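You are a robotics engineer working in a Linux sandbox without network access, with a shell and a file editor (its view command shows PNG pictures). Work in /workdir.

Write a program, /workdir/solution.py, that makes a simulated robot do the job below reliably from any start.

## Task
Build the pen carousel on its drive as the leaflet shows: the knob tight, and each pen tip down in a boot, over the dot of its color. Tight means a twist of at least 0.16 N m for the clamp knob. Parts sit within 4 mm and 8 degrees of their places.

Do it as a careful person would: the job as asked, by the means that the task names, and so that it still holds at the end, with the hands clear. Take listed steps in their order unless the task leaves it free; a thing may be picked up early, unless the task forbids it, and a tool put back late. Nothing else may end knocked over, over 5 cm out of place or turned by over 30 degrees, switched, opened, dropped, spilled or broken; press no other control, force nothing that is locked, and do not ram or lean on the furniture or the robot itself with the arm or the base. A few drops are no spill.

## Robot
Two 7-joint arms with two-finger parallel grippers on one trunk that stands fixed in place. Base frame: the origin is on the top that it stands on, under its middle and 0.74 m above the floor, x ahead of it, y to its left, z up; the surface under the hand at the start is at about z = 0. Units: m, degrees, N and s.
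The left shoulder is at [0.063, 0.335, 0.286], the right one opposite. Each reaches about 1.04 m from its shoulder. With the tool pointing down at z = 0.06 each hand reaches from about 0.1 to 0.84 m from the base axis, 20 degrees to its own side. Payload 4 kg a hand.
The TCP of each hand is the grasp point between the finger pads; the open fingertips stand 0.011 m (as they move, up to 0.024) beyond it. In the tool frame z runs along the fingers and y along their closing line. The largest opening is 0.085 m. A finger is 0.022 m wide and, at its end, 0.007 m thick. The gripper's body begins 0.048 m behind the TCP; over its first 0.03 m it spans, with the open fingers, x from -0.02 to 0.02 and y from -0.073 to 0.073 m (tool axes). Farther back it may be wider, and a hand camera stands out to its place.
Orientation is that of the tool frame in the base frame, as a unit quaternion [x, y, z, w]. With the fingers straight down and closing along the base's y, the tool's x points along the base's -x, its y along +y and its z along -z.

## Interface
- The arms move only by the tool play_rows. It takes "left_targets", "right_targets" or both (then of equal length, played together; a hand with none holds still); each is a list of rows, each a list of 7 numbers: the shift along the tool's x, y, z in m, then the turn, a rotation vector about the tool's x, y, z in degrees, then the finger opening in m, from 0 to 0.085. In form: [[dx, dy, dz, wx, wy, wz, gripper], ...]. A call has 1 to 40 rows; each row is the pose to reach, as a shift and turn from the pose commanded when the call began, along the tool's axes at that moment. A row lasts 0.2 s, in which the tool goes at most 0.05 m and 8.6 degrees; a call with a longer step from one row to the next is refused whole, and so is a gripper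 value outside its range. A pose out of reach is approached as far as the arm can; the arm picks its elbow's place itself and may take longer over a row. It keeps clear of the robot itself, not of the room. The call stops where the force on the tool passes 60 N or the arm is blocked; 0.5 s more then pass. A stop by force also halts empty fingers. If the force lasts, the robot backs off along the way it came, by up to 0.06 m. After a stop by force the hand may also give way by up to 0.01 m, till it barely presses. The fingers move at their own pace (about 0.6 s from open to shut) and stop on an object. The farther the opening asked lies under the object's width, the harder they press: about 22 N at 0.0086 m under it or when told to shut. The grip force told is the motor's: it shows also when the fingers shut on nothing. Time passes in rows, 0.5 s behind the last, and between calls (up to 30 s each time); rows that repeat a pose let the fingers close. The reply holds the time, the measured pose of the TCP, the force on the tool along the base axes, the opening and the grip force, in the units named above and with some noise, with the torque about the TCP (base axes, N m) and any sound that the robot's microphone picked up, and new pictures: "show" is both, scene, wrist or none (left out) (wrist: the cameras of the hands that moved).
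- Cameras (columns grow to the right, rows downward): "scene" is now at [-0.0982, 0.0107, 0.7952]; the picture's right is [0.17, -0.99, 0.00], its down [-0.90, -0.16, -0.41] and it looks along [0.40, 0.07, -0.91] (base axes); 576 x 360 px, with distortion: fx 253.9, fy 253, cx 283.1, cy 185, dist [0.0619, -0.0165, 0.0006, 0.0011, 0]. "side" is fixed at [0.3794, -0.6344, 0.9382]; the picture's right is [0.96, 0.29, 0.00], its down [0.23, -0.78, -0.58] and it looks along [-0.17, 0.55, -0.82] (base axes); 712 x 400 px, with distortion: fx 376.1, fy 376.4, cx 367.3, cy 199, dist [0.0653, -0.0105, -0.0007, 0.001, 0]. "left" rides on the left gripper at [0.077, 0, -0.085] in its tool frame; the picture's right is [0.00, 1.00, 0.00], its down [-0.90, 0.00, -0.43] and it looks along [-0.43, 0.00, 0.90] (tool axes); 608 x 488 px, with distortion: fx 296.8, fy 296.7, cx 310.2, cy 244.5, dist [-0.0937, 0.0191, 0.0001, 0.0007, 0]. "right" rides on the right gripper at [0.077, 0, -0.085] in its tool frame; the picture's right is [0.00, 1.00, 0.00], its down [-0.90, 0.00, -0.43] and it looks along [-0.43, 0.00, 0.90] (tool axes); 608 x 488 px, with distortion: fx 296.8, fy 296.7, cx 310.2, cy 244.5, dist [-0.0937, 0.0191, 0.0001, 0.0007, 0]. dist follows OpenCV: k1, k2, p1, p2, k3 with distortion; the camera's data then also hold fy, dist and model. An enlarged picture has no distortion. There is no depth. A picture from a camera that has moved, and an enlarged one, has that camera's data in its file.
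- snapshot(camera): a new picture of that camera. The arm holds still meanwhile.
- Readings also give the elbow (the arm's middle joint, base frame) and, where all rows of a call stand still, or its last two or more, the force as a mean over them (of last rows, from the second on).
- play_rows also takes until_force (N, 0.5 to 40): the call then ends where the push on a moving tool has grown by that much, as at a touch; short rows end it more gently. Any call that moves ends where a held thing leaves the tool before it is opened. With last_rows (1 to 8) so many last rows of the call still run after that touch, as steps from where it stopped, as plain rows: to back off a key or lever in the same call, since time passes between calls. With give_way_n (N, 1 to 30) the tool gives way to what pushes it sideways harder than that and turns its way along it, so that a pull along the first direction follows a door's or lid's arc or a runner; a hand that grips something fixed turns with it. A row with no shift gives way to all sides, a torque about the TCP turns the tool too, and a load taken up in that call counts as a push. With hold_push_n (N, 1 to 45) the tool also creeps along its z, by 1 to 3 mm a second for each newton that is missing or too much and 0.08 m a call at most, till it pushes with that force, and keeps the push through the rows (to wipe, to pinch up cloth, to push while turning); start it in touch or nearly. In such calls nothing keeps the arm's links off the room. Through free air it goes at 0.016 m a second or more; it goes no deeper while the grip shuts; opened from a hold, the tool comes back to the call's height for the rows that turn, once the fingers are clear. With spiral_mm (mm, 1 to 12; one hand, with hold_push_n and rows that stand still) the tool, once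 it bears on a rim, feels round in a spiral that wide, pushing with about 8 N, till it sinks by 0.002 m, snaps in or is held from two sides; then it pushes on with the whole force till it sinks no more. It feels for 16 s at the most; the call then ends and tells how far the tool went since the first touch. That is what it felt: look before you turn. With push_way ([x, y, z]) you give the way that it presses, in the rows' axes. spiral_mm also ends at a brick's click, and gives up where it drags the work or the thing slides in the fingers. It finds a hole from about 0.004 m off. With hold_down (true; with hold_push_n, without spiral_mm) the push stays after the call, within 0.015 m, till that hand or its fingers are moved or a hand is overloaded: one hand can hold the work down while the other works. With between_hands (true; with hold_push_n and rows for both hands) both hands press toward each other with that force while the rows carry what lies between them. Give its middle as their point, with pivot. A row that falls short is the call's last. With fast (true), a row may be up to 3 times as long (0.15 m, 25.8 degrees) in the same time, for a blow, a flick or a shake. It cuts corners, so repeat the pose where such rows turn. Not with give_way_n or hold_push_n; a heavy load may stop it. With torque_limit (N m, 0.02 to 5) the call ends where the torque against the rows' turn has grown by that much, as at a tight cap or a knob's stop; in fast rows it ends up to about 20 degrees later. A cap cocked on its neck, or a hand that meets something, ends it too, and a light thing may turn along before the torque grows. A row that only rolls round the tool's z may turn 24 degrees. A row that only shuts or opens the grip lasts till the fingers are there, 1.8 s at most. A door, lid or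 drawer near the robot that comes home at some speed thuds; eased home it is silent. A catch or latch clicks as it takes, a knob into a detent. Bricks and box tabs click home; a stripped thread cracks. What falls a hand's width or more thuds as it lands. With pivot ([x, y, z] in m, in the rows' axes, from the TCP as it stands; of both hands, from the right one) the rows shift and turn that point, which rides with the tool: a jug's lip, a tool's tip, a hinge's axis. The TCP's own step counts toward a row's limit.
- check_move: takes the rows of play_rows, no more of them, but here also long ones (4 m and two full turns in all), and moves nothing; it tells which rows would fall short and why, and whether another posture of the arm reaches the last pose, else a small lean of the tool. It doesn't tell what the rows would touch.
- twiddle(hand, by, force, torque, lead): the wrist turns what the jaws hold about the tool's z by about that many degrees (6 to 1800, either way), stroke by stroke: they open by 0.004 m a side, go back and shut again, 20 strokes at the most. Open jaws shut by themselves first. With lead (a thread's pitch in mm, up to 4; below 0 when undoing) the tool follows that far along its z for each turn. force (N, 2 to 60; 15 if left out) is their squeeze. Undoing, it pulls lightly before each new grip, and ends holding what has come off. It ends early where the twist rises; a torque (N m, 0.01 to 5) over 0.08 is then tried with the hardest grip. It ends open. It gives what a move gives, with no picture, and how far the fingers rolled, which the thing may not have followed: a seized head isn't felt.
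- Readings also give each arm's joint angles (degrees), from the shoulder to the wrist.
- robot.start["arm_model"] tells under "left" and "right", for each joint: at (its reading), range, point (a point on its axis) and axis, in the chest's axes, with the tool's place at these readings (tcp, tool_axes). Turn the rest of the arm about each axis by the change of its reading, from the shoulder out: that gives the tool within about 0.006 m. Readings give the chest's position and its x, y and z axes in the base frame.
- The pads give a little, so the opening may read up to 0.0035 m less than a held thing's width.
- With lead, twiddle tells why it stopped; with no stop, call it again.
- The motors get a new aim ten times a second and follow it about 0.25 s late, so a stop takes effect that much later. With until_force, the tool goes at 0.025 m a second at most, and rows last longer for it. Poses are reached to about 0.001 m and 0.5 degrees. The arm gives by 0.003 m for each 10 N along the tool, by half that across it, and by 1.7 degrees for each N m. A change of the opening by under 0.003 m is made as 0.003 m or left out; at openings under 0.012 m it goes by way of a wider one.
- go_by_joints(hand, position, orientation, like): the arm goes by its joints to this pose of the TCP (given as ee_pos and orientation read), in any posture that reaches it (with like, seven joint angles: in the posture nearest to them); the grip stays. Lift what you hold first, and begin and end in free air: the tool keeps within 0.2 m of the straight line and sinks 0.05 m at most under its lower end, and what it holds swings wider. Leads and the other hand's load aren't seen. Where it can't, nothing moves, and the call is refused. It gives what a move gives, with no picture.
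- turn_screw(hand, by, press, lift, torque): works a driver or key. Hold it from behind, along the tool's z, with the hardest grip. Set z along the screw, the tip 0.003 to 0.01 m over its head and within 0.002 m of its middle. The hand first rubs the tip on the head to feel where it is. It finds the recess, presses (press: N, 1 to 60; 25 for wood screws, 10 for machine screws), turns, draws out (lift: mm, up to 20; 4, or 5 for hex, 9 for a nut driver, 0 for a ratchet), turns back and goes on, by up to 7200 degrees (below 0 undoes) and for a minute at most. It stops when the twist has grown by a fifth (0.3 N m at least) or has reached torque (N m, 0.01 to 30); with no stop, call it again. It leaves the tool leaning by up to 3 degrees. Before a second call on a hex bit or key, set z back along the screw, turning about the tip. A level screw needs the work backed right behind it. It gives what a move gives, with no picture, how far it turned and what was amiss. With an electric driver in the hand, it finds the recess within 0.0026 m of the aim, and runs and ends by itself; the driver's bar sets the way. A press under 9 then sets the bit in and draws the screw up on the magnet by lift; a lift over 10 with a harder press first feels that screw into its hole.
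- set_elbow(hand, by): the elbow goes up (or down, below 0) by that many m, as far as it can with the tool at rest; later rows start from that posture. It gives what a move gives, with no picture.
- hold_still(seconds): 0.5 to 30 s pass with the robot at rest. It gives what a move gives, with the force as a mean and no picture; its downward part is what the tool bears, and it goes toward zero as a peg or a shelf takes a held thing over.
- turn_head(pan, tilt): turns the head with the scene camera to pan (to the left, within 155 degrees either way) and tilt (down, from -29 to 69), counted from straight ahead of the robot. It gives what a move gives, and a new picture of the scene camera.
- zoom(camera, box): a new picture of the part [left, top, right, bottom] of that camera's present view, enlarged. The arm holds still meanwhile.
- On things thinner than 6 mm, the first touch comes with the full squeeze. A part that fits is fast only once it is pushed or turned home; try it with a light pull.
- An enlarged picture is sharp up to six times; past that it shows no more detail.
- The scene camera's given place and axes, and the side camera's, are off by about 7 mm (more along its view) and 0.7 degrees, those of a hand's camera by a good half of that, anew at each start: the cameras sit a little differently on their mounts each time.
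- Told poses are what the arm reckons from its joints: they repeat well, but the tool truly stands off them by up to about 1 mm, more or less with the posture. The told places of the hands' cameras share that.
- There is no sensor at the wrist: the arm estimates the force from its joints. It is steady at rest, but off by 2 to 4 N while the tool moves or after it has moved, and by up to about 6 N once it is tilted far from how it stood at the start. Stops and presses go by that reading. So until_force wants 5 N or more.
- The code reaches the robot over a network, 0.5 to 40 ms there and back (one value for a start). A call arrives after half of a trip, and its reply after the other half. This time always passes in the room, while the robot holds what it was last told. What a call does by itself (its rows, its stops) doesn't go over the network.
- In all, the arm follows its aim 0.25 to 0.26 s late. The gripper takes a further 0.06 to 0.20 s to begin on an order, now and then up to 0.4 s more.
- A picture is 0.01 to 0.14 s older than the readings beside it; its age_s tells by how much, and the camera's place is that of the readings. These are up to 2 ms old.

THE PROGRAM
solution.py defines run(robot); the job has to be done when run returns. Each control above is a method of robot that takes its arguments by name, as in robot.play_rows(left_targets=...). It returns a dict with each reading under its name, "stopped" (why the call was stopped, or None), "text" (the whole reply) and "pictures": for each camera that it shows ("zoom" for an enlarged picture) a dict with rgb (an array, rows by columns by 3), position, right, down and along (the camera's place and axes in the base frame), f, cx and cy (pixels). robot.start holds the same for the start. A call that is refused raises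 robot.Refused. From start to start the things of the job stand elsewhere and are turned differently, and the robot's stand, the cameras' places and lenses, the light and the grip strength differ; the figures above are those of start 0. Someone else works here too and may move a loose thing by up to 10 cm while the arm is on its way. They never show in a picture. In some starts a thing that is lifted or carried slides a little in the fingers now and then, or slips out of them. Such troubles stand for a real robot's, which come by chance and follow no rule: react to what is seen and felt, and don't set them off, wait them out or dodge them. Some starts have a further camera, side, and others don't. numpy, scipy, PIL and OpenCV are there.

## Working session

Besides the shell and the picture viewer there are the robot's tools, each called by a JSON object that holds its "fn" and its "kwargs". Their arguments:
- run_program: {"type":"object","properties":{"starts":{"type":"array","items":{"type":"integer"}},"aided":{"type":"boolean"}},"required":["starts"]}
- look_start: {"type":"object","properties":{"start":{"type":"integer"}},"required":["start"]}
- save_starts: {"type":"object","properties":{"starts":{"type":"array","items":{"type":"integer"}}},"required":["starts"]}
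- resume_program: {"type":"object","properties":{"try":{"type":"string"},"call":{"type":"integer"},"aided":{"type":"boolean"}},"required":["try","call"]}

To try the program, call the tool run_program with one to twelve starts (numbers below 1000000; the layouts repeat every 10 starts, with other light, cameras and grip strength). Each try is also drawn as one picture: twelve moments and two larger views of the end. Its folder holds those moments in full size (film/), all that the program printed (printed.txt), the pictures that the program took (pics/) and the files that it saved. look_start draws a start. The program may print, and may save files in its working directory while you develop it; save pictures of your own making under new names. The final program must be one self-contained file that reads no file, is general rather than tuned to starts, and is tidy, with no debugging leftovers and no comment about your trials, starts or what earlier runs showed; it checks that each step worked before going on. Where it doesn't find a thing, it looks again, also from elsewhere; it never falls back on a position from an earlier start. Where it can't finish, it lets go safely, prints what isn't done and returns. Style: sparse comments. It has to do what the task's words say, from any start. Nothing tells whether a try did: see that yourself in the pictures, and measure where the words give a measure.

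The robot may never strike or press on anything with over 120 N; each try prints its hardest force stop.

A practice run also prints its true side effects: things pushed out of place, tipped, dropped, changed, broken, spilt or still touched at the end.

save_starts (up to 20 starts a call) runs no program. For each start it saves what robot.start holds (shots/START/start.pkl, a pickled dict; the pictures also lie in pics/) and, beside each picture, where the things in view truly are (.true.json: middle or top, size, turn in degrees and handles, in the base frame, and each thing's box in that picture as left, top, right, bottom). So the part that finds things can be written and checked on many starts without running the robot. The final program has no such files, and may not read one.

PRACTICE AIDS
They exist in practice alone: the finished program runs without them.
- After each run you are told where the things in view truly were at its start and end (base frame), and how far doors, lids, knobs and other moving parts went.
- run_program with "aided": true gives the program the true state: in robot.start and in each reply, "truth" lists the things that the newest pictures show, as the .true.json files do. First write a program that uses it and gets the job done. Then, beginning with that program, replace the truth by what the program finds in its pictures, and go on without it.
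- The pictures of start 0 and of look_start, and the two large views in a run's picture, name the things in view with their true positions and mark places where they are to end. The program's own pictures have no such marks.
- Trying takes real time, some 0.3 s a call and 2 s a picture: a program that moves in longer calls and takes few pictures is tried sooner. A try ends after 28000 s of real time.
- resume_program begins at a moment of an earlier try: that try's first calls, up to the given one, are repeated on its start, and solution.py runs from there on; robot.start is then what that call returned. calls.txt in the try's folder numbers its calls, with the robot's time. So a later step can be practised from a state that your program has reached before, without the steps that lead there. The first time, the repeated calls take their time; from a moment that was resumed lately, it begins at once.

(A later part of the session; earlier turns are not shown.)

```bash
cd /workdir && cat src/e_arm.py src/f_survey.py | head -c 29500
```

```text
class Trouble(Exception):
    """A step that didn't work and has to be tried anew."""


class Arm:
    def __init__(self, robot, name, room):
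        self.robot, self.name, self.room = robot, name, room
        self.kinematics = Kinematics(robot.start["arm_model"][name], np.array(robot.start["chest position"]))
        self.shoulder = self.kinematics.shoulder
        self.side = np.sign(self.shoulder[1])
        self.other = self.load = self.palette = None
        self.mount, self.offset, self.failed, self.trail = np.zeros(6), np.zeros(3), [], deque(maxlen=16)
        self.read(robot.start)
        self.aim, self.at_rest = (self.p, self.axes), self.bulk()
        self.opening = min(self.width, 0.085)

    def read(self, reply):
        self.p = reply[self.name + "_ee_pos"] - self.offset
        self.axes = Rotation.from_quat(reply[self.name + "_orientation"]).as_matrix()
        self.q = np.array(reply[self.name + "_joint angles"], float)
        self.trail.append(self.q)
        self.width, self.squeeze = reply[self.name + "_width"], reply[self.name + "_finger_force"]
        self.stopped = reply.get("stopped")
        if self.stopped or "approached as far as" in reply.get("text", ""):
            self.aim = self.p, self.axes

    def link_balls(self, q):
        """The forearm's balls, then the upper arm's."""
        elbow, wrist, _, _ = self.kinematics.forward(q)
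        points = [wrist + t * (elbow - wrist) for t in (0, 0.25, 0.5, 0.75, 1)]
        points += [elbow + t * (self.shoulder - elbow) for t in (0.25, 0.5, 0.75)]
        radii = np.broadcast_to([0.065, 0.055, 0.055, 0.055, 0.07, 0.06, 0.06, 0.06], wrist.shape[:-1] + (8,))
        return np.concatenate([np.stack(points, -2), radii[..., None]], -1)

    def bulk(self):
        hand = np.vstack([hand_balls(0.085)[-13:], [0, 0, 0, 0.06]])
        return np.vstack([self.link_balls(self.q), posed(hand, self.p, self.axes)])

    def arm_gaps(self, q):
        """Distance of the links and the gripper's body from the room and from the other arm at rest."""
        rest = self.other.at_rest
        _, _, p, axes = self.kinematics.forward(q)
        links = self.link_balls(q)
        balls = np.concatenate([links, posed(np.vstack([hand_balls(0.04)[-7:], [0, 0, -0.03, 0.07]]), p, axes)], -2)
        between = np.linalg.norm(balls[..., None, :3] - rest[:, :3], axis=-1) - balls[..., 3:] - rest[:, 3]
        return np.concatenate([self.room.gaps(links[..., :6, :]), between.min(-1) - 0.01, links[..., :1, 2] - 0.09], -1)

    def posture(self, p, axes):
        """For each path (poses along the last axis) the best joint angles, and their merit: below 0 if none will do."""
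        swivels = np.array([0.0, -20, 20, -40, 40, -60, 60]).reshape((-1,) + (1,) * (p.ndim - 1))
        q, room = self.kinematics.inverse(p + 0 * swivels[..., None], axes, swivels)
        ease = ((room - [8, 6, 8, 1, 8, 5, 10]) / [20, 15, 20, 6, 20, 10, 25]).min(-1)
        ease = np.minimum(ease, np.minimum(np.abs(q[..., 5]) - 4, q[..., 3] - 25) / 12)
        smooth = np.abs(np.diff(q, axis=-2, prepend=q[..., :1, :])).max(-1) < 40
        merit = np.where(smooth, np.minimum(ease, 1), -1).min(-1)
        able = merit > 0
        merit[able] = np.minimum(merit[able], self.arm_gaps(q[able]).min((-1, -2)) / 0.03)
        merit = np.where(merit > 0, merit * (1 - np.abs(swivels[..., 0]) / 200), -1)
        best = merit.argmax(0)[None]
        return np.take_along_axis(q, best[..., None, None], 0)[0], merit.max(0)

    def all_gaps(self, q):
        _, _, p, axes = self.kinematics.forward(q)
        balls = hand_balls(max(self.width, self.opening))
        balls = posed(balls if self.load is None else np.vstack([balls, self.load.balls()]), p, axes)
        return np.hstack([np.minimum(self.room.gaps(balls), balls[..., 2] - balls[..., 3]), self.arm_gaps(q)])

    def passable(self, start, end, margin):
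        """Whether turning all joints evenly from start to end is free, and tame enough for go_by_joints."""
        q = np.linspace(start, end, int(np.abs(end - start).max() / 3) + 8)
        p = self.kinematics.forward(q)[2]
        way = p[-1] - p[0]
        along = np.clip((p - p[0]) @ way / (way @ way + 1e-9), 0, 1)
        astray = np.linalg.norm(p - p[0] - along[:, None] * way, axis=1).max()
        if astray > 0.17 or p[:, 2].min() < min(p[0, 2], p[-1, 2]) - 0.035:
            return False
        gaps = self.all_gaps(q)
        at_ends = np.minimum(gaps[0], gaps[-1])
        return bool((gaps >= np.minimum(at_ends - 0.3 * np.abs(at_ends) - 0.001, margin)).all())

    def waypoints(self, goal):
        """Postures over both ends, between them, and in the open in front of the shoulder."""
        _, _, ends, frames = self.kinematics.forward(np.array([self.q, goal]))
        turn = Rotation.from_matrix(frames[0].T @ frames[1]).as_rotvec()
        poses = [(ends[0] + t * (ends[1] - ends[0]) + rise * UP, frames[0] @ Rotation.from_rotvec(t * turn).as_matrix())
                 for t in (0, 0.25, 0.5, 0.75, 1) for rise in (0.025, 0.06, 0.15)]
        poses += [(at_height(self.shoulder, z) + out * heading(way), tool_axes(way + spin))
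                  for out, z in ((0.33, 0.3), (0.36, 0.17))
                  for way in self.side * np.array([-60, -30, 0]) for spin in range(-150, 151, 50)]
        q, merit = self.posture(*(np.array(column)[:, None] for column in zip(*poses)))
        return q[merit > 0, 0]

    def detours(self, goal, count):
        """Postures strewn round the direct way."""
        chance = np.random.default_rng(0)
        along = np.clip(chance.uniform(-0.2, 1.2, (count, 1)), 0, 1)
        q = self.q + along * (goal - self.q) + chance.normal(0, 15, (count, 7))
        low, high = self.kinematics.range.T
        return q[((q > low + 5) & (q < high - 5)).all(1) & (self.kinematics.forward(q)[3][:, 2, 2] < -0.3)]

    def travel(self, p, axes, goal):
        """Goes by the joints to a pose with the posture goal, over waypoints where needed; False if there is no way."""
        for strewn, margin in ((0, 0.02), (400, 0.02), (400, 0.007)):
            stops = np.vstack([self.waypoints(goal), self.trail, self.detours(goal, strewn)])
            stops = stops[self.all_gaps(stops).min(1) > 0.6 * margin][:140]
            if self.follow_route(np.vstack([self.q, goal, stops]), (p, axes), margin):
                return True
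        return False

    def lengths(self, nodes):
        """The length of the way between any two postures; a high way counts more with a load, which could fall far."""
        steps = nodes - nodes[:, None]
        turn = np.abs(steps).max(-1)
        if self.load is not None:
            heights = self.kinematics.forward(nodes[:, None] + np.multiply.outer([0.2, 0.5, 0.8], steps))[2][..., 2]
            turn *= 1 + 25 * np.maximum(heights - 0.17, 0).mean(0)
        return turn + 25

    def follow_route(self, nodes, end, margin):
        """Takes the shortest free route from the first posture to the second; False if there is none."""
        cost, alike = self.lengths(nodes), np.abs(nodes - nodes[:, None]).max(-1) < 15
        here, checked, refusals = 0, set(), np.zeros(len(nodes))
        while here != 1:
            route = [here]
            following = dijkstra(cost, indices=1, directed=False, return_predecessors=True)[1]
            while route[-1] != 1:
                route.append(following[route[-1]])
                if route[-1] < 0:
                    return False
            legs = [leg for leg in zip(route, route[1:]) if leg not in checked]
            barred = next((leg for leg in legs if not self.passable(*nodes[list(leg)], margin)), None)
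            checked.update(legs[:legs.index(barred)] if barred else legs)
            stop = route[1]
            if barred:
                cost[barred] = cost[barred[::-1]] = 0
            elif self.swing(*(end if stop == 1 else self.kinematics.forward(nodes[stop])[2:]), nodes[stop]):
                here = stop
            else:
                refusals += alike[stop]
                refused = np.outer(alike[here] | (refusals[stop] > 2), alike[stop])
                cost[refused | refused.T] = 0
        return True

    def swing(self, p, axes, like):
        self.aim, before = (p, axes), self.aim
        try:
            self.read(self.robot.go_by_joints(hand=self.name, position=(p + self.offset).tolist(), like=like.tolist(),
                                              orientation=Rotation.from_matrix(axes).as_quat().tolist()))
        except self.robot.Refused:
            self.aim = before
            return False
        if self.stopped:
            raise Trouble(self.stopped)
        return True

    def go_to(self, p, axes, bonus=0.0):
        """Travels to the handiest of these poses; False if none can be reached."""
        p = np.broadcast_to(p, axes.shape[:-1])
        q, merit = self.posture(p[:, None], axes[:, None])
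        free = (merit > 0) & (self.room.gaps(posed(hand_balls(self.opening), p, axes)).min(-1) > 0.01)
        order = np.argsort(np.abs(q[:, 0] - self.q).max(-1) / 300 - merit - bonus)
        return any(self.travel(p[i], axes[i], q[i, 0]) for i in order[free[order]][:3])

    def reach(self, plan, shift, posture):
        """Travels to a plan's pose, shifted."""
        if not self.travel(plan.p + shift, plan.axes, posture):
            self.shun(plan)
            raise Trouble("the %s arm has no free way" % self.name)

    def move(self, p, axes=None, step=0.045, opening=None, **options):
        """A straight move; returns why it stopped, or None."""
        start, frame = self.aim
        axes = frame if axes is None else axes
        self.opening = self.opening if opening is None else opening
        whole = np.r_[frame.T @ (p - start), Rotation.from_matrix(frame.T @ axes).as_rotvec(degrees=True)]
        count = math.ceil(max(np.linalg.norm(whole[:3]) / step, np.linalg.norm(whole[3:]) / 8, 1))
        rows = [[*(whole * k).tolist(), float(self.opening)] for k in np.linspace(0, 1, min(count, 40) + 1)[1:]]
        self.aim = np.array(p), axes
        self.read(self.robot.play_rows(**{self.name + "_targets": rows}, **options))
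        return self.stopped

    def lower(self, p):
        """Feels its way down to p; gives how far above it the tool ended."""
        self.move(p, step=0.005, until_force=10)
        return self.p[2] - p[2]

    def feel_in(self, p):
        """From a touch on a hole's rim, feels its way in; gives how far above p the tool ended."""
        self.move(self.p)
        self.move(self.aim[0], hold_push_n=6, spiral_mm=3, push_way=(self.axes.T @ -UP).tolist())
        return self.p[2] - p[2]

    def twist(self, torque):
        """Screws on what lies between the fingers; gives the torque that stopped it, or 0."""
        reply = self.robot.twiddle(hand=self.name, by=900, force=15, torque=torque, lead=1)
        self.read(reply)
        self.aim = self.p, self.axes
        slipping = re.search(r"at about ([\d.]+) N m", reply["text"])
        return float(slipping[1]) if slipping else torque * ("rose to the torque" in (self.stopped or ""))

    def shun(self, plan):
        self.failed.append(plan)

    def check_load(self):
        if self.stopped or self.squeeze < 2:
            raise Trouble(self.stopped or "the %s slipped out" % self.load.kind)

    def grip(self, opening):
        return self.move(self.aim[0], opening=opening)

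    def zoom(self, box):
        picture = self.robot.zoom(camera=self.name, box=[int(round(v)) for v in box])["pictures"]["zoom"]
        return View(picture, self.offset, self.mount, posed(hand_balls(self.width), self.p, self.axes), self.palette)

    def look(self, target, radius):
        """An enlarged picture of a ball of that radius."""
        lens = self.robot.start["pictures"][self.name]
        size = np.array(lens["rgb"].shape[1::-1])
        sight = LENS_AXES @ (self.axes.T @ (target - self.p) - LENS) - self.mount[:3]
        ahead = max(sight[2], 0.03)
        middle = np.array([lens["cx"], lens["cy"]]) + lens["f"] * sight[:2] / ahead
        half = size / size[1] * np.clip(lens["f"] * radius / ahead, size[1] / 12, size[1] / 2)
        middle = np.clip(middle, half, size - half)
        return self.zoom([*(middle - half), *(middle + half)])


RACK_TOP, RACK_HALF, WOOD = 0.034, (0.0897, 0.0422), np.array([0.66, -0.75, 0, 0])


def find_rack(views):
    """The wooden rack as a block, or None."""
    points = GRID + RACK_TOP * UP
    shown = sum(view.at(np.ones(view.size[::-1], np.float32), points) for view in views)
    wood = (sum(view.at(view.maps.wood, points) for view in views) / np.maximum(shown, 1)).astype(np.float32)
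    offsets, best = patch(0, 0.12, CELL), (0.5, None)
    for yaw in range(0, 180, 5):
        beyond = outside(block((0, 0), 0, 0, RACK_HALF, yaw), offsets)
        inner, outer = beyond <= 0, (beyond > 0.004) & (beyond < 0.02)
        score = cv2.filter2D(wood, -1, (inner / inner.sum() - 2 * outer / outer.sum()).astype(np.float32))
        if score.max() > best[0]:
            best = score.max(), (points[np.unravel_index(score.argmax(), score.shape)], rot("z", yaw))
    if best[1] is None:
        return None
    centre, frame = best[1]
    corners = np.array([[1, 1, 0], [-1, 1, 0], [-1, -1, 0], [1, -1, 0], [1, 1, 0]]) * [*RACK_HALF, 0] @ frame.T + centre
    border = np.vstack([np.linspace(a, b, 42)[1:-1] for a, b in zip(corners, corners[1:])])
    ways = np.repeat(unit(np.diff(corners, axis=0)), 40, 0)
    view = min(views, key=lambda v: np.abs(v.pixel(border) - v.size / 2).max() + 1000 * apart(v.place, centre))
    p, axes, _ = fit_edges([(view, view.cover())], lambda _, p, axes: (p + border @ axes.T, ways @ axes.T),
                           np.eye(3)[:2], [UP], centre, (0.006, 0.004, 0.002))
    return block(p + axes @ centre, RACK_TOP, 0, RACK_HALF, bearing((axes @ frame)[:, 0]))


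def tabs(centre, way, reach):
    """The low tabs, with their screws, that hold a fixture down."""
    places = [at_height(centre, 0) + side * reach * heading(way) for side in (-1, 1)]
    return [b for p in places for b in (block(p, 0.003, 0, (0.011, 0.011), way), block(p, 0.006, 0.0045))]


def hull(prism):
    return np.vstack([rim(prism, z) for z in np.linspace(0, min(prism[6], 0.3), 4)])


def trade_dots(pens):
    """Shares out these pens' dots anew where their colours clearly call for it; True if any pen got another."""
    dots = [pen.dot for pen in pens]
    cost = np.array([pen.unlike[dots] for pen in pens]) - 0.08 * np.eye(len(pens))
    print("   colour", dots, np.diag(cost).round(2) + 0.08)  # DEV
    trades = [(pens[i], dots[j]) for i, j in zip(*linear_sum_assignment(cost)) if i != j]
    for pen, dot in trades:
        pen.dot, pen.fitted = dot, False
    return bool(trades)


class Lookout:
    """Keeps the room's account up to date from the hands' cameras."""

    def __init__(self, robot):
        self.robot, self.room = robot, Room()
        self.arms = left, right = [Arm(robot, name, self.room) for name in ("left", "right")]
        left.other, right.other = right, left
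        mast_and_back = block((-0.3, 0), 0.9, 0.05, (0.3, 0))
        self.room.posts = [block(arm.shoulder, 0.33, 0.046) for arm in self.arms] + [mast_and_back]
        self.drive = self.flats = None
        self.busy, self.dead_ends = left, 0

    def loose(self):
        return [part for part in self.room.parts if not part.fitted]

    def loose_pens(self):
        return [part for part in self.loose() if part.kind == "pen"]

    def park(self, arm):
        place = np.array([0.36, 0.33 if arm.side > 0 else -0.45, 0.4])
        if np.linalg.norm(arm.p - place) > 0.01:
            if not arm.go_to(place, tool_axes([0])):
                raise Trouble("the %s arm can't get out of the way" % arm.name)
            arm.at_rest = arm.bulk()

    def use(self, arm):
        self.busy = arm.other
        self.park(arm.other)
        self.busy = arm

    def sweep(self, arm, shift):
        """Pictures of the arm's half of the table."""
        self.use(arm)
        views = []
        for turn, y in enumerate((0.32, 0.08) if arm.side > 0 else (-0.42, -0.15)):
            for x, tilt in ((0.43, 0), (0.29, 0), (0.17, 10))[::1 - 2 * turn]:
                if arm.go_to([x + shift, y - shift * arm.side, 0.34], tool_axes([0], tilt)):
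                    views.append(arm.zoom([124, 0, 484, 290]))
        return views

    def survey(self):
        views = []
        for arm in self.arms[::-1]:
            for shift in (0, 0.04, -0.04):
                own = self.sweep(arm, shift)
                if self.learn_drive(arm, own):
                    break
            else:
                raise Trouble("the drive's dots don't show")
            views += own
        self.map_room(views)

    def learn_drive(self, arm, views):
        """Looks at the drive from three sides; False if it doesn't show well."""
        score, rough = max((spot_drive(view) for view in views), key=lambda spot: spot[0], default=(0, None))
        rough = rough if self.drive is None else self.drive
        if score < 0.35 and self.drive is None:
            return False
        from_drive = np.linalg.norm(GRID[..., :2] - rough[:2], axis=-1)
        self.room.to_unknown = np.maximum(self.room.to_unknown, 0.21 - from_drive)
        self.room.fixtures = [block(rough, 0.105, 0.02)]
        close = []
        for spin, z in ((-100, 0.16), (0, 0.19), (100, 0.17)):
            frames = tool_axes(bearing(rough[:3] - arm.shoulder) + spin * arm.side + np.array([-10, 10]))
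            if arm.go_to(at_height(rough, z) - 0.03 * frames[..., 0], frames):
                close.append(arm.look(rough[:3], 0.1))
        return self.adjust(arm, views, close, rough)

    def adjust(self, arm, views, close, rough):
        """Sets the arm's camera mount and colours, and its offset from the arm that saw the drive first."""
        drive, mount, dots, error = calibrate(views + close, rough)
        print("cal", arm.name, drive, mount, len(dots), round(error, 2))  # DEV
        if len(dots) < 18 or error > 0.6 or len({dot[0] for dot in dots}) < 8:
            return False
        self.drive = drive if self.drive is None else self.drive
        arm.mount, arm.offset, arm.palette = mount, drive[:3] - self.drive[:3], Palette(views, dots)
        arm.p = arm.p - arm.offset
        for view in views:
            view.place, view.palette = view.place - arm.offset, arm.palette
        return True

    def map_room(self, views):
        """Enters the fixtures, the free ground and the parts."""
        room, drive = self.room, self.drive
        round_plate = at_height(drive, 0) + 0.09 * heading(drive[3] + 45 * np.arange(8) + np.array([[-4], [0], [4]]))
        bare = np.max([view.at(view.maps.mat, round_plate) for view in views], 0).sum(0)
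        self.flats = drive[3] + 45 * np.argmax(bare[:4] + bare[4:])
        room.fixtures = [block(drive, DRIVE_TOP, 0.005, (0.0735, 0.0735), self.flats),
                         block(drive, 0.09, 0, (0.006, 0.006), self.flats), block(drive, 0.102, 0.003)]
        room.fixtures += tabs(drive, self.flats + 90, 0.0895)
        room.rack = find_rack(views)
        if room.rack:
            room.fixtures += [room.rack] + tabs(room.rack, room.rack[2], 0.1005)
        found = pick_out([part for view in views for part in self.candidates(view)])
        free = sum(view.at(view.maps.mat, GRID) > 0.6 for view in views) > 0
        for prism in room.fixtures + [b for part in found if part.score > 0.72 for b in part.blocks()]:
            free |= outside(prism, GRID) < 0.02
        free = ndimage.binary_opening(free, iterations=2)
        room.wall = max(0.5, float(np.median(np.where(free, GRID[..., 1], 0).max(1)[100:150])) - 0.02)
        free |= GRID[..., 0] < 0.12
        labels, _ = ndimage.label(~free)
        free |= np.bincount(labels.ravel())[labels] * CELL ** 2 < 0.003
        room.enter_ground(free, drive)
        self.take_stock(found)

    def sight(self, view, skip=None):
        """A view with its cover by all known things but one."""
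        solids = [hull(prism) for prism in self.room.posts]
        solids += [rim(b, z) for b in self.room.fixtures for z in np.arange(b[6], min(b[6], 0.025) - 1e-6, -0.004)]
        return view, view.cover(solids + [s for part in self.room.parts if part is not skip for s in part.solids()])

    def detect(self, sight, kinds=SHAPES):
        return detect(*sight, self.room.posts + [b for b in self.room.fixtures if b[6] > 0.02], kinds)

    def candidates(self, view):
        sight = self.sight(view)
        parts = [refine([sight], part) for part in self.detect(sight)]
        for part in parts:
            part.score = (part.score + part.support) / 2 + 0.01 * math.log(view.focal / view.depth(part.p) / 1000)
            if part.kind == "pen":
                part.unlike = unlike_dots([sight], part)
        return parts

    def take_stock(self, found):
        """Keeps the likeliest of these parts, as many as the kit has, and gives each pen its dot."""
        found = sorted((part for part in found if part.score > 0.55 and self.room.free_radius(part.middle) > 0.008),
                       key=lambda part: -part.score)
        for kind in TINTS:
            self.room.parts += [part for part in found if part.kind == kind][:8 if kind == "boot" else 1]
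        pens = [part for part in found if part.kind == "pen"]
        cost = np.reshape([np.minimum(pen.unlike, 1.5) - 3 * pen.score for pen in pens], (-1, 8))
        for i, dot in zip(*linear_sum_assignment(cost)):
            if pens[i].unlike[dot] < 1.2:
                pens[i].dot = int(dot)
                self.room.parts.append(pens[i])

    def track(self, views, part):
        """Corrects a loose part's place from close views; False if it doesn't lie there like that."""
        def merit(fit):
            pitch = max(abs(fit.axes[2, 2]) - max(abs(part.axes[2, 2]), 0.15) - 0.03, 0)
            shift = max(apart(fit.middle, part.middle) - 0.008, 0)
            return fit.support - 0.03 * (fit.axes[:, 2] @ part.axes[:, 2] < 0) - pitch - 5 * shift

        sights = [self.sight(view, part) for view in views]
        found = refine(sights, part)
        first = merit(found)  # DEV
        if merit(found) < 0.85:
            guesses = [part.moved(0.005 * way, np.eye(3)) for way in ROUND[::8]] + self.detect(sights[0], [part.kind])
            fits = [refine(sights, guess) for guess in guesses if apart(guess.middle, part.middle) < 0.02]
            found = max([found] + fits, key=merit)
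        if part.kind == "pen":
            found = max(found, refine(sights, found.flipped()), key=merit)
        print("   track", part.kind, (found.middle - part.middle) * 1000, "%.2f" % first, round(merit(found), 2), "flipped" * bool(found.axes[:, 2] @ part.axes[:, 2] < 0), "open %.2f" % openness(sights, found) * (part.kind == "boot"))  # DEV
        if merit(found) < 0.62 or (part.kind == "boot" and abs(found.axes[2, 2]) > 0.9 and openness(sights, found) < 0):
            return False
        part.p, part.axes = found.p, found.axes
        return True

    def likeness(self, view, part):
        """How far each pixel has the part's colour, where no known thing of that colour explains it."""
        room, dots = self.room, tint_of(chroma(60 * view.palette.dots), view.palette.dots.mean(1))
        own, *tints = [dots[p.dot] if p.kind == "pen" else TINTS[p.kind] for p in [part] + room.parts]
        things = [(tint, other.solids()) for tint, other in zip(tints, room.parts)]
        things += [(tint, [place + DOT_RADIUS * ROUND]) for tint, place in zip(dots, dot_places(self.drive))]
        things += [(TINTS["guide"], [hull(prism) for prism in room.fixtures if prism is not room.rack])]
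        things += [(tint, [hull(room.rack)]) for tint in (TINTS["knob"], WOOD) if room.rack]
        alike = [s for tint, solids in things if tint @ own > 0.6 for s in solids]
        known = view.cover([hull(prism) for prism in room.posts] + alike)
        known = ndimage.maximum_filter(known, int(view.focal / 100) | 3) > -1
        coloured = ndimage.binary_fill_holes((view.maps.tint @ own > 0.75) & ~known)
        return np.where(known, UNSURE, coloured).astype(np.float32)

    def spots(self, views, part):
        """Where the views show unexplained patches of the part's colour and size."""
        spots = []
        for view in views:
            coloured = (self.likeness(view, part) > 0.5).astype(np.uint8)
            patches = cv2.morphologyEx(coloured, cv2.MORPH_OPEN, np.ones((4, 4)))
            _, _, sizes, middles = cv2.connectedComponentsWithStats(patches)
            for area, spot in zip(sizes[1:, cv2.CC_STAT_AREA], view.ground(middles[1:], 0.01)):
                share = area * (view.depth(spot) / view.focal / part.radius) ** 2 / math.pi
                spots += [spot] if 0.25 < share < 5 and self.room.free_radius(spot) > 0.004 else []
        return spots

    def overview(self, place):
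        for arm in (self.busy, self.busy.other):
            self.use(arm)
            frames = tool_axes(bearing(place - arm.shoulder) + np.arange(-135, 136, 45))
            if arm.go_to(at_height(place, 0.28), frames):
                return [arm.zoom([124, 0, 484, 290])]
        return []

    def circle(self, spot):
        """Close views of a spot from three sides, or from two if no more can be reached."""
        frames = tool_axes(np.arange(0, 360, 20)[:, None], np.array([15, 0, -20, -45])).reshape(-1, 3, 3)
        places = spot - 0.16 * frames[..., 2]
        rays = unit(places + frames @ LENS - spot)
        lines = spot + rays[:, None] * np.geomspace(0.01, 0.2, 10)[:, None]
        barred = (self.room.gaps(np.dstack([lines, 0 * lines[..., 0]])) <= 0).mean(1)
        novelty, views = np.minimum(0.4 + np.linalg.norm(rays[:, :2], axis=1), 0.9), []
        for arm in (self.busy, self.busy.other):
            self.use(arm)
            while len(views) < 3:
                new = novelty > 0.35
                if not arm.go_to(places[new], frames[new], 3 * (novelty - barred)[new]):
                    break
                views.append(arm.look(spot, 0.075))
                novelty = np.minimum(novelty, np.linalg.norm(rays - unit(views[-1].place - spot), axis=1))
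            if len(views) > 1:
                return views
        return []

    def hunt(self, part, spot):
        """Enters the part if it lies near the spot, in whatever way."""
        sights = [self.sight(view) for view in self.circle(spot)]
        print("hunt", part.kind, part.dot, spot, len(sights))  # DEV
        guesses = [guess for sight in sights[:2] for guess in self.detect(sight, [part.kind])]
        likeness, rack = [self.likeness(view, part) for view, _ in sights], self.room.rack
        found = sights and locate(sights, likeness, part, spot, guesses)
        if sights and not found and part.kind == "pen" and rack and outside(rack, spot) < 0.03:
            found = sticking_out(sights, likeness, part, rack, spot)
        if found:
            found.dot = part.dot
            self.room.parts.append(found)
        return bool(found)

    def find(self, kind, dot, place):
        """Looks for a missing part round a place, on the drive, all over the mat and along the rack."""
        part, tried, rack = Part(kind, place, np.eye(3), dot), [], self.room.rack
        shift = (0.0, 0.04, -0.04)[self.dead_ends % 3]
        for arm in (None, self.busy, self.busy.other):
            spots = self.spots(self.sweep(arm, shift) if arm else self.overview(place), part)
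            spots = sorted(spots, key=lambda spot: apart(spot, place))
            on_drive = [at_height(self.drive, 0.04)] * (apart(place, self.drive) < 0.15)
            for spot in spots[:3] + on_drive + spots[3:8] * bool(arm):
                if all(apart(spot, other) > 0.025 for other in tried):
                    tried.append(spot)
                    if self.hunt(part, spot):
                        return
        edge = rim(block(rack, 0, 0, (0.04, RACK_HALF[1] + 0.005), rack[2]), 0.008)[::12] if rack else []
        if not any(self.hunt(part, spot) for spot in sorted(edge, key=lambda spot: apart(spot, place))):
            self.dead_ends += 1
```

```bash
cd /workdir && cat src/g_plan.py
```

```text
Seat = namedtuple("Seat", "kind dot")
Plan = namedtuple("Plan", "cost arm part p axes q width opening stroke", defaults=[None])
# A part's width where it is held, the fingertips' height on it, its seat's height, and from how high it may fall in.
Fit = namedtuple("Fit", "width hold seat fall")
FITS = {"wheel": Fit(0.028, 0.011, 0.029, 0.003), "boot": Fit(0.016, 0.011, 0.0335, 0.0022),
        "sleeve": Fit(0.025, 0.006, 0.053, 0.025), "guide": Fit(0.028, 0.009, 0.07, 0.003),
        "knob": Fit(0.0292, 0.013, 0.0975, 0.0025), "pen": Fit(0.012, 0.044, 0.042, 0.014)}
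# Lean toward the cap, the fingertips' distance from the nib, greatest sideways lean and drawback for a lying pen.
PEN_HOLDS = [(57, 0.0405, 16, 0), (45, 0.0435, 16, 0.1), (35, 0.047, 16, 0.4), (20, 0.048, 16, 0.2),
             (0, 0.0485, 24, 0.2), (-20, 0.052, 24, 0.6), (-35, 0.055, 16, 0.8), (0, 0.058, 24, 0.8),
             (25, COLLAR, 0, 0.1), (0, COLLAR, 24, 0), (-25, COLLAR, 0, 0.1),
             (35, 0.015, 16, 0.8), (20, 0.0175, 24, 0.6), (0, 0.021, 24, 0.1), (-20, 0.0215, 8, 0.1),
             (-40, 0.024, 8, 0.2), (-57, 0.028, 16, 0.3), (20, 0.011, 24, 1), (0, 0.011, 24, 0.8),
             (0, 0, 24, 5), (0, -0.003, 0, 6), (0, 0.062, 24, 5)]
# Lean toward the top, and drawback, for any other part that lies on its side.
TOPPLED_HOLDS = [(45, 0), (35, 0.2), (55, 0.2), (20, 2), (0, 2), (-30, 2.2)]
BACK_OFF, CARRY, HOVER, NIB_WIDTH = 0.085, 0.07, 0.125, 0.0055


def tip_height(tilt, roll=0, opening=0.0):
    """The middle of the fingertips over the ground, with their lowest corner just clear of it."""
    return 0.0015 + np.sin(np.radians(np.abs([tilt, roll]))) @ [0.011, opening / 2 + 0.005]


def standing_holds(part):
    fit, inverted = FITS[part.kind], part.axes[2, 2] < 0
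    stand = part.flipped() if inverted else part
    leans = [(-45, 0), (45, 0)] if inverted else [(tilt, 0) for tilt in range(-45, 46, 15)]
    for tilt, aside in leans + [(0, aside) for aside in (-0.008, -0.005, 0.005, 0.008)]:
        tip = stand.along(max(part.height / 2 if inverted and tilt else fit.hold, tip_height(tilt)))
        drawback = abs(tilt) / 25 + (200 * aside) ** 2 + 2.5 * (inverted and not tilt)
        for axes in stand.axes @ tool_axes(np.arange(0, 360, 15), tilt):
            yield tip + aside * axes[:, 0], axes, fit.width, drawback


def lying_holds(part):
    fit, way = FITS[part.kind], bearing(part.axes[:, 2])
    lowest = max(np.vstack(part.solids())[:, 2].min(), 0)
    toppled = [(lean, 0.62 * part.height, 16 * (lean == 0), drawback) for lean, drawback in TOPPLED_HOLDS]
    for lean, distance, most_roll, drawback in PEN_HOLDS if part.kind == "pen" else toppled:
        on_axis = part.along(distance)
        width = 2 * part.radius if distance == COLLAR else fit.width if distance > 0 else NIB_WIDTH
        ground = max(lowest, on_axis[2] - part.radius - 0.003)
        tip = at_height(on_axis, ground + max(tip_height(lean), part.radius - 0.007))
        centre = at_height(on_axis, min(on_axis[2], part.middle[2]))
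        for turn, tilt in ((180, -lean), (0, lean)):
            yield tip, tool_axes(way + turn, tilt), width, drawback + 0.2 * (not turn)
            for roll in range(-most_roll, most_roll + 1, 8):
                depth = min(centre[2] - ground - tip_height(lean, roll, width), 0.0025)
                yield (centre + depth * tool_axes(way + turn, 0, roll)[:, 2], tool_axes(way + turn, tilt, roll), width,
                       drawback + 1 + abs(roll) / 12 + abs(lean) / 60)
    by_the_ends = tool_axes(way + np.array([[-90], [90]]), np.arange(-45, 46, 15)).reshape(-1, 3, 3)
    for axes in by_the_ends if part.kind != "pen" else []:
        for depth, aside in itertools.product((0.003, -0.002), (0, -0.005, 0.005)):
            tip = part.middle + depth * axes[:, 2] + aside * axes[:, 0]
            yield tip, axes, part.height, 3 + abs(axes[2, 0]) + 60 * (abs(aside) - depth)


def holds(part):
    """Ways to take a resting part: the middle of the fingertips, tool axes, width and drawback."""
    return list(standing_holds(part) if abs(part.axes[2, 2]) > 0.77 else lying_holds(part))


def strokes(pen, way, length):
    """Ways to push a lying pen with the shut fingers, or to roll it under them: TCP, tool axes, stroke and drawback."""
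    rear = pen.middle - way * ((pen.middle - np.vstack(pen.solids())) @ way).max()
    leans = [(tilt, 0) for tilt in range(-45, 46, 15)] + [(0, roll) for roll in (-35, -20, 20, 35)]
    for spin, (tilt, roll) in itertools.product(range(0, 360, 90), leans):
        axes = tool_axes(bearing(way) + spin, tilt, roll)
        for rise, aside in itertools.product((0.0005, 0.005), (0, -0.004, 0.004, -0.009, 0.009)):
            p = at_height(rear, tip_height(tilt, roll) + rise) + aside * np.cross(UP, way) - fingertip(0) * axes[:, 2]
            balls = posed(hand_balls(0), p, axes)
            low = balls[balls[:, 2] < 0.014]
            lead = ((low[:, :3] - rear) @ way + low[:, 3]).max()
            drawback = abs(tilt) / 45 + abs(roll) / 25 + 100 * rise + (150 * aside) ** 2
            yield p - (lead + 0.003) * way, axes, (length + 0.003) * way, drawback
        rolls = tilt == roll == spin % 180 == 0 and abs(way @ pen.axes[:, 2]) < 0.5 and length < 0.017
        for aside in (0, -0.003, 0.003) if rolls else []:
            p = pen.middle + (pen.radius + fingertip(0)) * UP + aside * axes[:, 1] + (0.0085 - length) * way
            yield p, axes, 2 * length * way, 0.7 + 100 * abs(aside)


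class Planner(Lookout):
    """Chooses arms, grips and postures."""

    def __init__(self, robot):
        super().__init__(robot)
        self.laid = Counter()

    def carrier(self):
        """The wheel or guide that went onto the spindle last."""
        return next((part for part in self.room.parts[::-1] if part.fitted and part.large), None)

    def seated(self, seat, spin=0.0, rise=0.0):
        carrier = self.carrier()
        centre = carrier.p if carrier else self.drive[:3]
        if seat.dot is not None:
            play = wrap(bearing(carrier.axes[:, 0]) - self.flats, 45)
            centre = centre + 0.042 * heading(self.drive[3] + play + 45 * seat.dot)
        return Part(seat.kind, at_height(centre, FITS[seat.kind].seat + rise), rot("z", self.flats + spin), seat.dot)

    def rate(self, arm, p, axes, opening, rise, skip=()):
        """The cost of working at each of these poses, and the postures backed off from it, at it and risen."""
        back = p - BACK_OFF * axes[..., 2]
        path = np.stack([back, p, p + rise * UP, (back + p + 0.035 * UP) / 2], 1)
        balls = posed(hand_balls(opening), path[:, [0, 1, 3]], axes[:, None])
        gap = self.room.gaps(balls, skip).min((1, 2))
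        lowest = (balls[:, 1, :, 2] - balls[:, 1, :, 3] * np.where(balls[:, 1, :, 3] > 0.01, 1.2, 0.7)).min(1)
        cost, q = np.full(len(p), np.inf), np.zeros((len(p), 3, 7))
        free = np.flatnonzero((gap > 0.001) & (lowest > 0))
        if len(free):
            q[free], merit = arm.posture(path[free, :3], axes[free, None])
            cramped = 2.5 * np.maximum(1 - gap[free] / 0.008, 0) ** 2 + 0.3 * np.maximum(1 - gap[free] / 0.02, 0)
            across = 4 * np.maximum(-arm.side * p[free, 1] - 0.12, 0)
            cost[free] = np.where(merit > 0, cramped + across + 1.5 * (1 - merit) ** 2, np.inf)
        for failed in arm.failed:
            same = (np.linalg.norm(p - failed.p, axis=1) < 0.006) & (axes[..., 2] @ failed.axes[:, 2] > 0.98)
            cost += 1.5 * same + 0.5 * (np.abs(q[:, 1] - failed.q[1]).max(1) < 25)
        return cost, q

    def grips(self, part, arms, skip):
        """Plans to take a part, the cheapest first."""
        options, plans = holds(part), []
        for width in {option[2] for option in options}:
            tips, axes, _, drawback = map(np.array, zip(*(option for option in options if option[2] == width)))
            p = tips - fingertip(width) * axes[..., 2]
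            for arm in arms:
                for room, risk in ((0.012, 0), (0.007, 0.25), (0.004, 0.7)):
                    cost, q = self.rate(arm, p, axes, width + room, CARRY, skip)
                    cost += drawback + risk + np.abs(q[:, 0] - arm.q).max(1) / 200 + 0.2 * (arm is not self.busy)
                    plans += [Plan(cost[i], arm, part, p[i], axes[i], q[i], width, width + room)
                              for i in np.flatnonzero(np.isfinite(cost))]
        return sorted(plans, key=lambda plan: plan.cost)

    def placing(self, arm, load, seat, width, q_now, skip=()):
        """The cheapest plan to seat a part that lies like load in the tool frame, or None."""
        targets = [self.seated(seat, spin, min(FITS[seat.kind].fall / 4, 0.003))
                   for spin in np.arange(0, 360, 90 if load.large else 15)]
        axes = np.array([target.axes @ load.axes.T for target in targets])
        if axes[0, 2, 2] > -0.5 or abs(axes[0, 2, 1]) > 0.3:
            return None
        p = targets[0].p - axes @ load.p
        cost, q = self.rate(arm, p, axes, width + 0.005, HOVER - targets[0].p[2], skip)
        cost += np.abs(q[:, 2] - q_now).max(1) / 200
        i = cost.argmin()
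        plan = Plan(cost[i], arm, targets[i], p[i], axes[i], q[i], width, width + 0.005)
        return plan if np.isfinite(plan.cost) else None

    def plan_grip(self, part, seat, arms, detour):
        """The best grip, counting the way into the seat or else a detour by the mat; None if there is none."""
        best = None
        for plan in self.grips(part, arms, [part]):
            if best and plan.cost > best.cost - 0.2:
                break
            load = part.within(plan.p, plan.axes)
            onward = seat and self.placing(plan.arm, load, seat, plan.width, plan.q[2], [part])
            cost = plan.cost + (onward.cost if onward else detour * bool(seat))
            if not best or cost < best.cost:
                best = plan._replace(cost=cost)
        return best

    def plan_stroke(self, pen, moved, way, length, arms):
        """The best stroke on a pen, once it has been moved like that; it may brush other pens aside."""
        p, axes, stroke, drawback = map(np.array, zip(*strokes(moved, way, length)))
        plans = []
        for arm in arms:
            cost, q = self.rate(arm, p, axes, 0, CARRY, [pen])
            cost += self.rate(arm, p + stroke, axes, 0, 0, self.loose_pens())[0] / 2
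            cost += drawback + np.abs(q[:, 0] - arm.q).max(1) / 200
            i = cost.argmin()
            if np.isfinite(cost[i]):
                plans.append(Plan(cost[i], arm, pen, p[i], axes[i], q[i], length, 0, stroke[i]))
        return min(plans, key=lambda plan: plan.cost, default=None)

    def plan_nudge(self, pen, arms):
        """The first of the fewest strokes that make a lying pen easier to grip; None if there is no need or no way."""
        def hardship(part):
            return min([plan.cost for plan in self.grips(part, self.arms, [pen])] + [20])

        def blocked(part):
            balls = part.balls()
            return (self.room.gaps(balls, pens) < least).any() or self.room.gaps(balls, [pen]).min() < -0.003

        if pen.kind != "pen" or abs(pen.axes[2, 2]) > 0.4 or (now := hardship(pen)) < 4:
            return None
        pens, ways = self.loose_pens(), heading(bearing(pen.axes[:, 2]) + np.array([90, -90, 180]))
        least = np.minimum(self.room.gaps(pen.balls(), pens), 0) - 0.001
        depth, lengths = (2, (5, 10, 15, 25)) if now < 20 else (5, (4, 6.5, 9, 11.5, 15, 20, 25, 30))
        front, seen = [(pen, None, 1)], [pen.p]
        for _ in range(depth):
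            reached = []
            for (start, first, spent), way in itertools.product(front, ways):
                for length in np.array(lengths) / 1000:
                    moved = start.moved(length * way, np.eye(3))
                    if blocked(moved):
                        break
                    new = all(apart(moved.p, p) > 0.002 for p in seen)
                    if new and (plan := self.plan_stroke(pen, start, way, length, arms)):
                        seen.append(moved.p)
                        reached.append((moved, first or plan, spent + plan.cost / 4 + 20 * length))
            cost, first = min(((hardship(moved) + spent, first) for moved, first, spent in reached),
                              key=lambda pair: pair[0], default=(now, None))
            if cost < now:
                return first._replace(cost=cost)
            front = reached[::1 + len(reached) // 20]
        return None

    def plan_for(self, part, seat, arms):
        detour, nudge = 4 + 3 * self.laid[seat], self.plan_nudge(part, arms)
        if nudge:
            return nudge._replace(cost=nudge.cost + detour * bool(seat))
        return self.plan_grip(part, seat, arms, detour)

    def free_spots(self, arm):
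        """Spots of the mat that lie well apart, the roomiest and handiest first."""
        spots = patch(np.array([0.33, 0, 0.02]), 0.48, 0.03).reshape(-1, 3)
        spots = spots[np.abs(spots[:, 0] - 0.33) < 0.2]
        room = self.room.gaps(np.column_stack([spots, np.full(len(spots), 0.05)])) + 0.05
        stretch = np.abs(np.linalg.norm(spots - arm.shoulder, axis=1) - 0.48)
        effort = np.linalg.norm(spots - arm.p, axis=1) / 2 + stretch - 8 * room
        chosen = []
        for i in np.argsort(effort):
            if room[i] > 0.03 and all(apart(spots[i], other) > 0.08 for other in chosen):
                chosen.append(spots[i])
        return chosen

    def laying(self, arm, load, seat, width):
        """A plan to put the load on a free spot of the mat, so that it can be taken well from there; or None."""
        tilts = np.arange(-60, 61)
        rise = (tool_axes(0, tilts) @ load.axes[:, 2])[:, 2]
        stands = load.kind != "pen" and rise.max() > 0.99
        tilt = tilts[rise.argmax() if stands else (np.abs(rise) + np.abs(tilts) / 300).argmin()]
        frames, hand = tool_axes(np.arange(0, 360, 30), tilt), hand_balls(width + 0.008)
        height = max(0.0007 - (np.vstack(load.solids()) @ frames[0, 2]).min(),
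                     (1.25 * hand[:, 3] - hand[:, :3] @ frames[0, 2]).max())
        best, enough = None, 3.0
        for spot in self.free_spots(arm):
            p = (spot - frames @ load.middle) * [1, 1, 0] + height * UP
            cost, q = self.rate(arm, p, frames, width + 0.008, CARRY)
            cost += np.abs(q[:, 2] - arm.q).max(1) / 200
            for i in np.argsort(cost)[:np.isfinite(cost).sum()]:
                laid = load.moved(p[i], frames[i])
                again = self.plan_grip(laid, seat, self.arms, 12)
                total = cost[i] + (again.cost if again else 15)
                if not best or total < best.cost:
                    best = Plan(total, arm, laid, p[i], frames[i], q[i], width, width + 0.008)
                enough += 0.1
                if best.cost < enough:
                    return best
        return best
```

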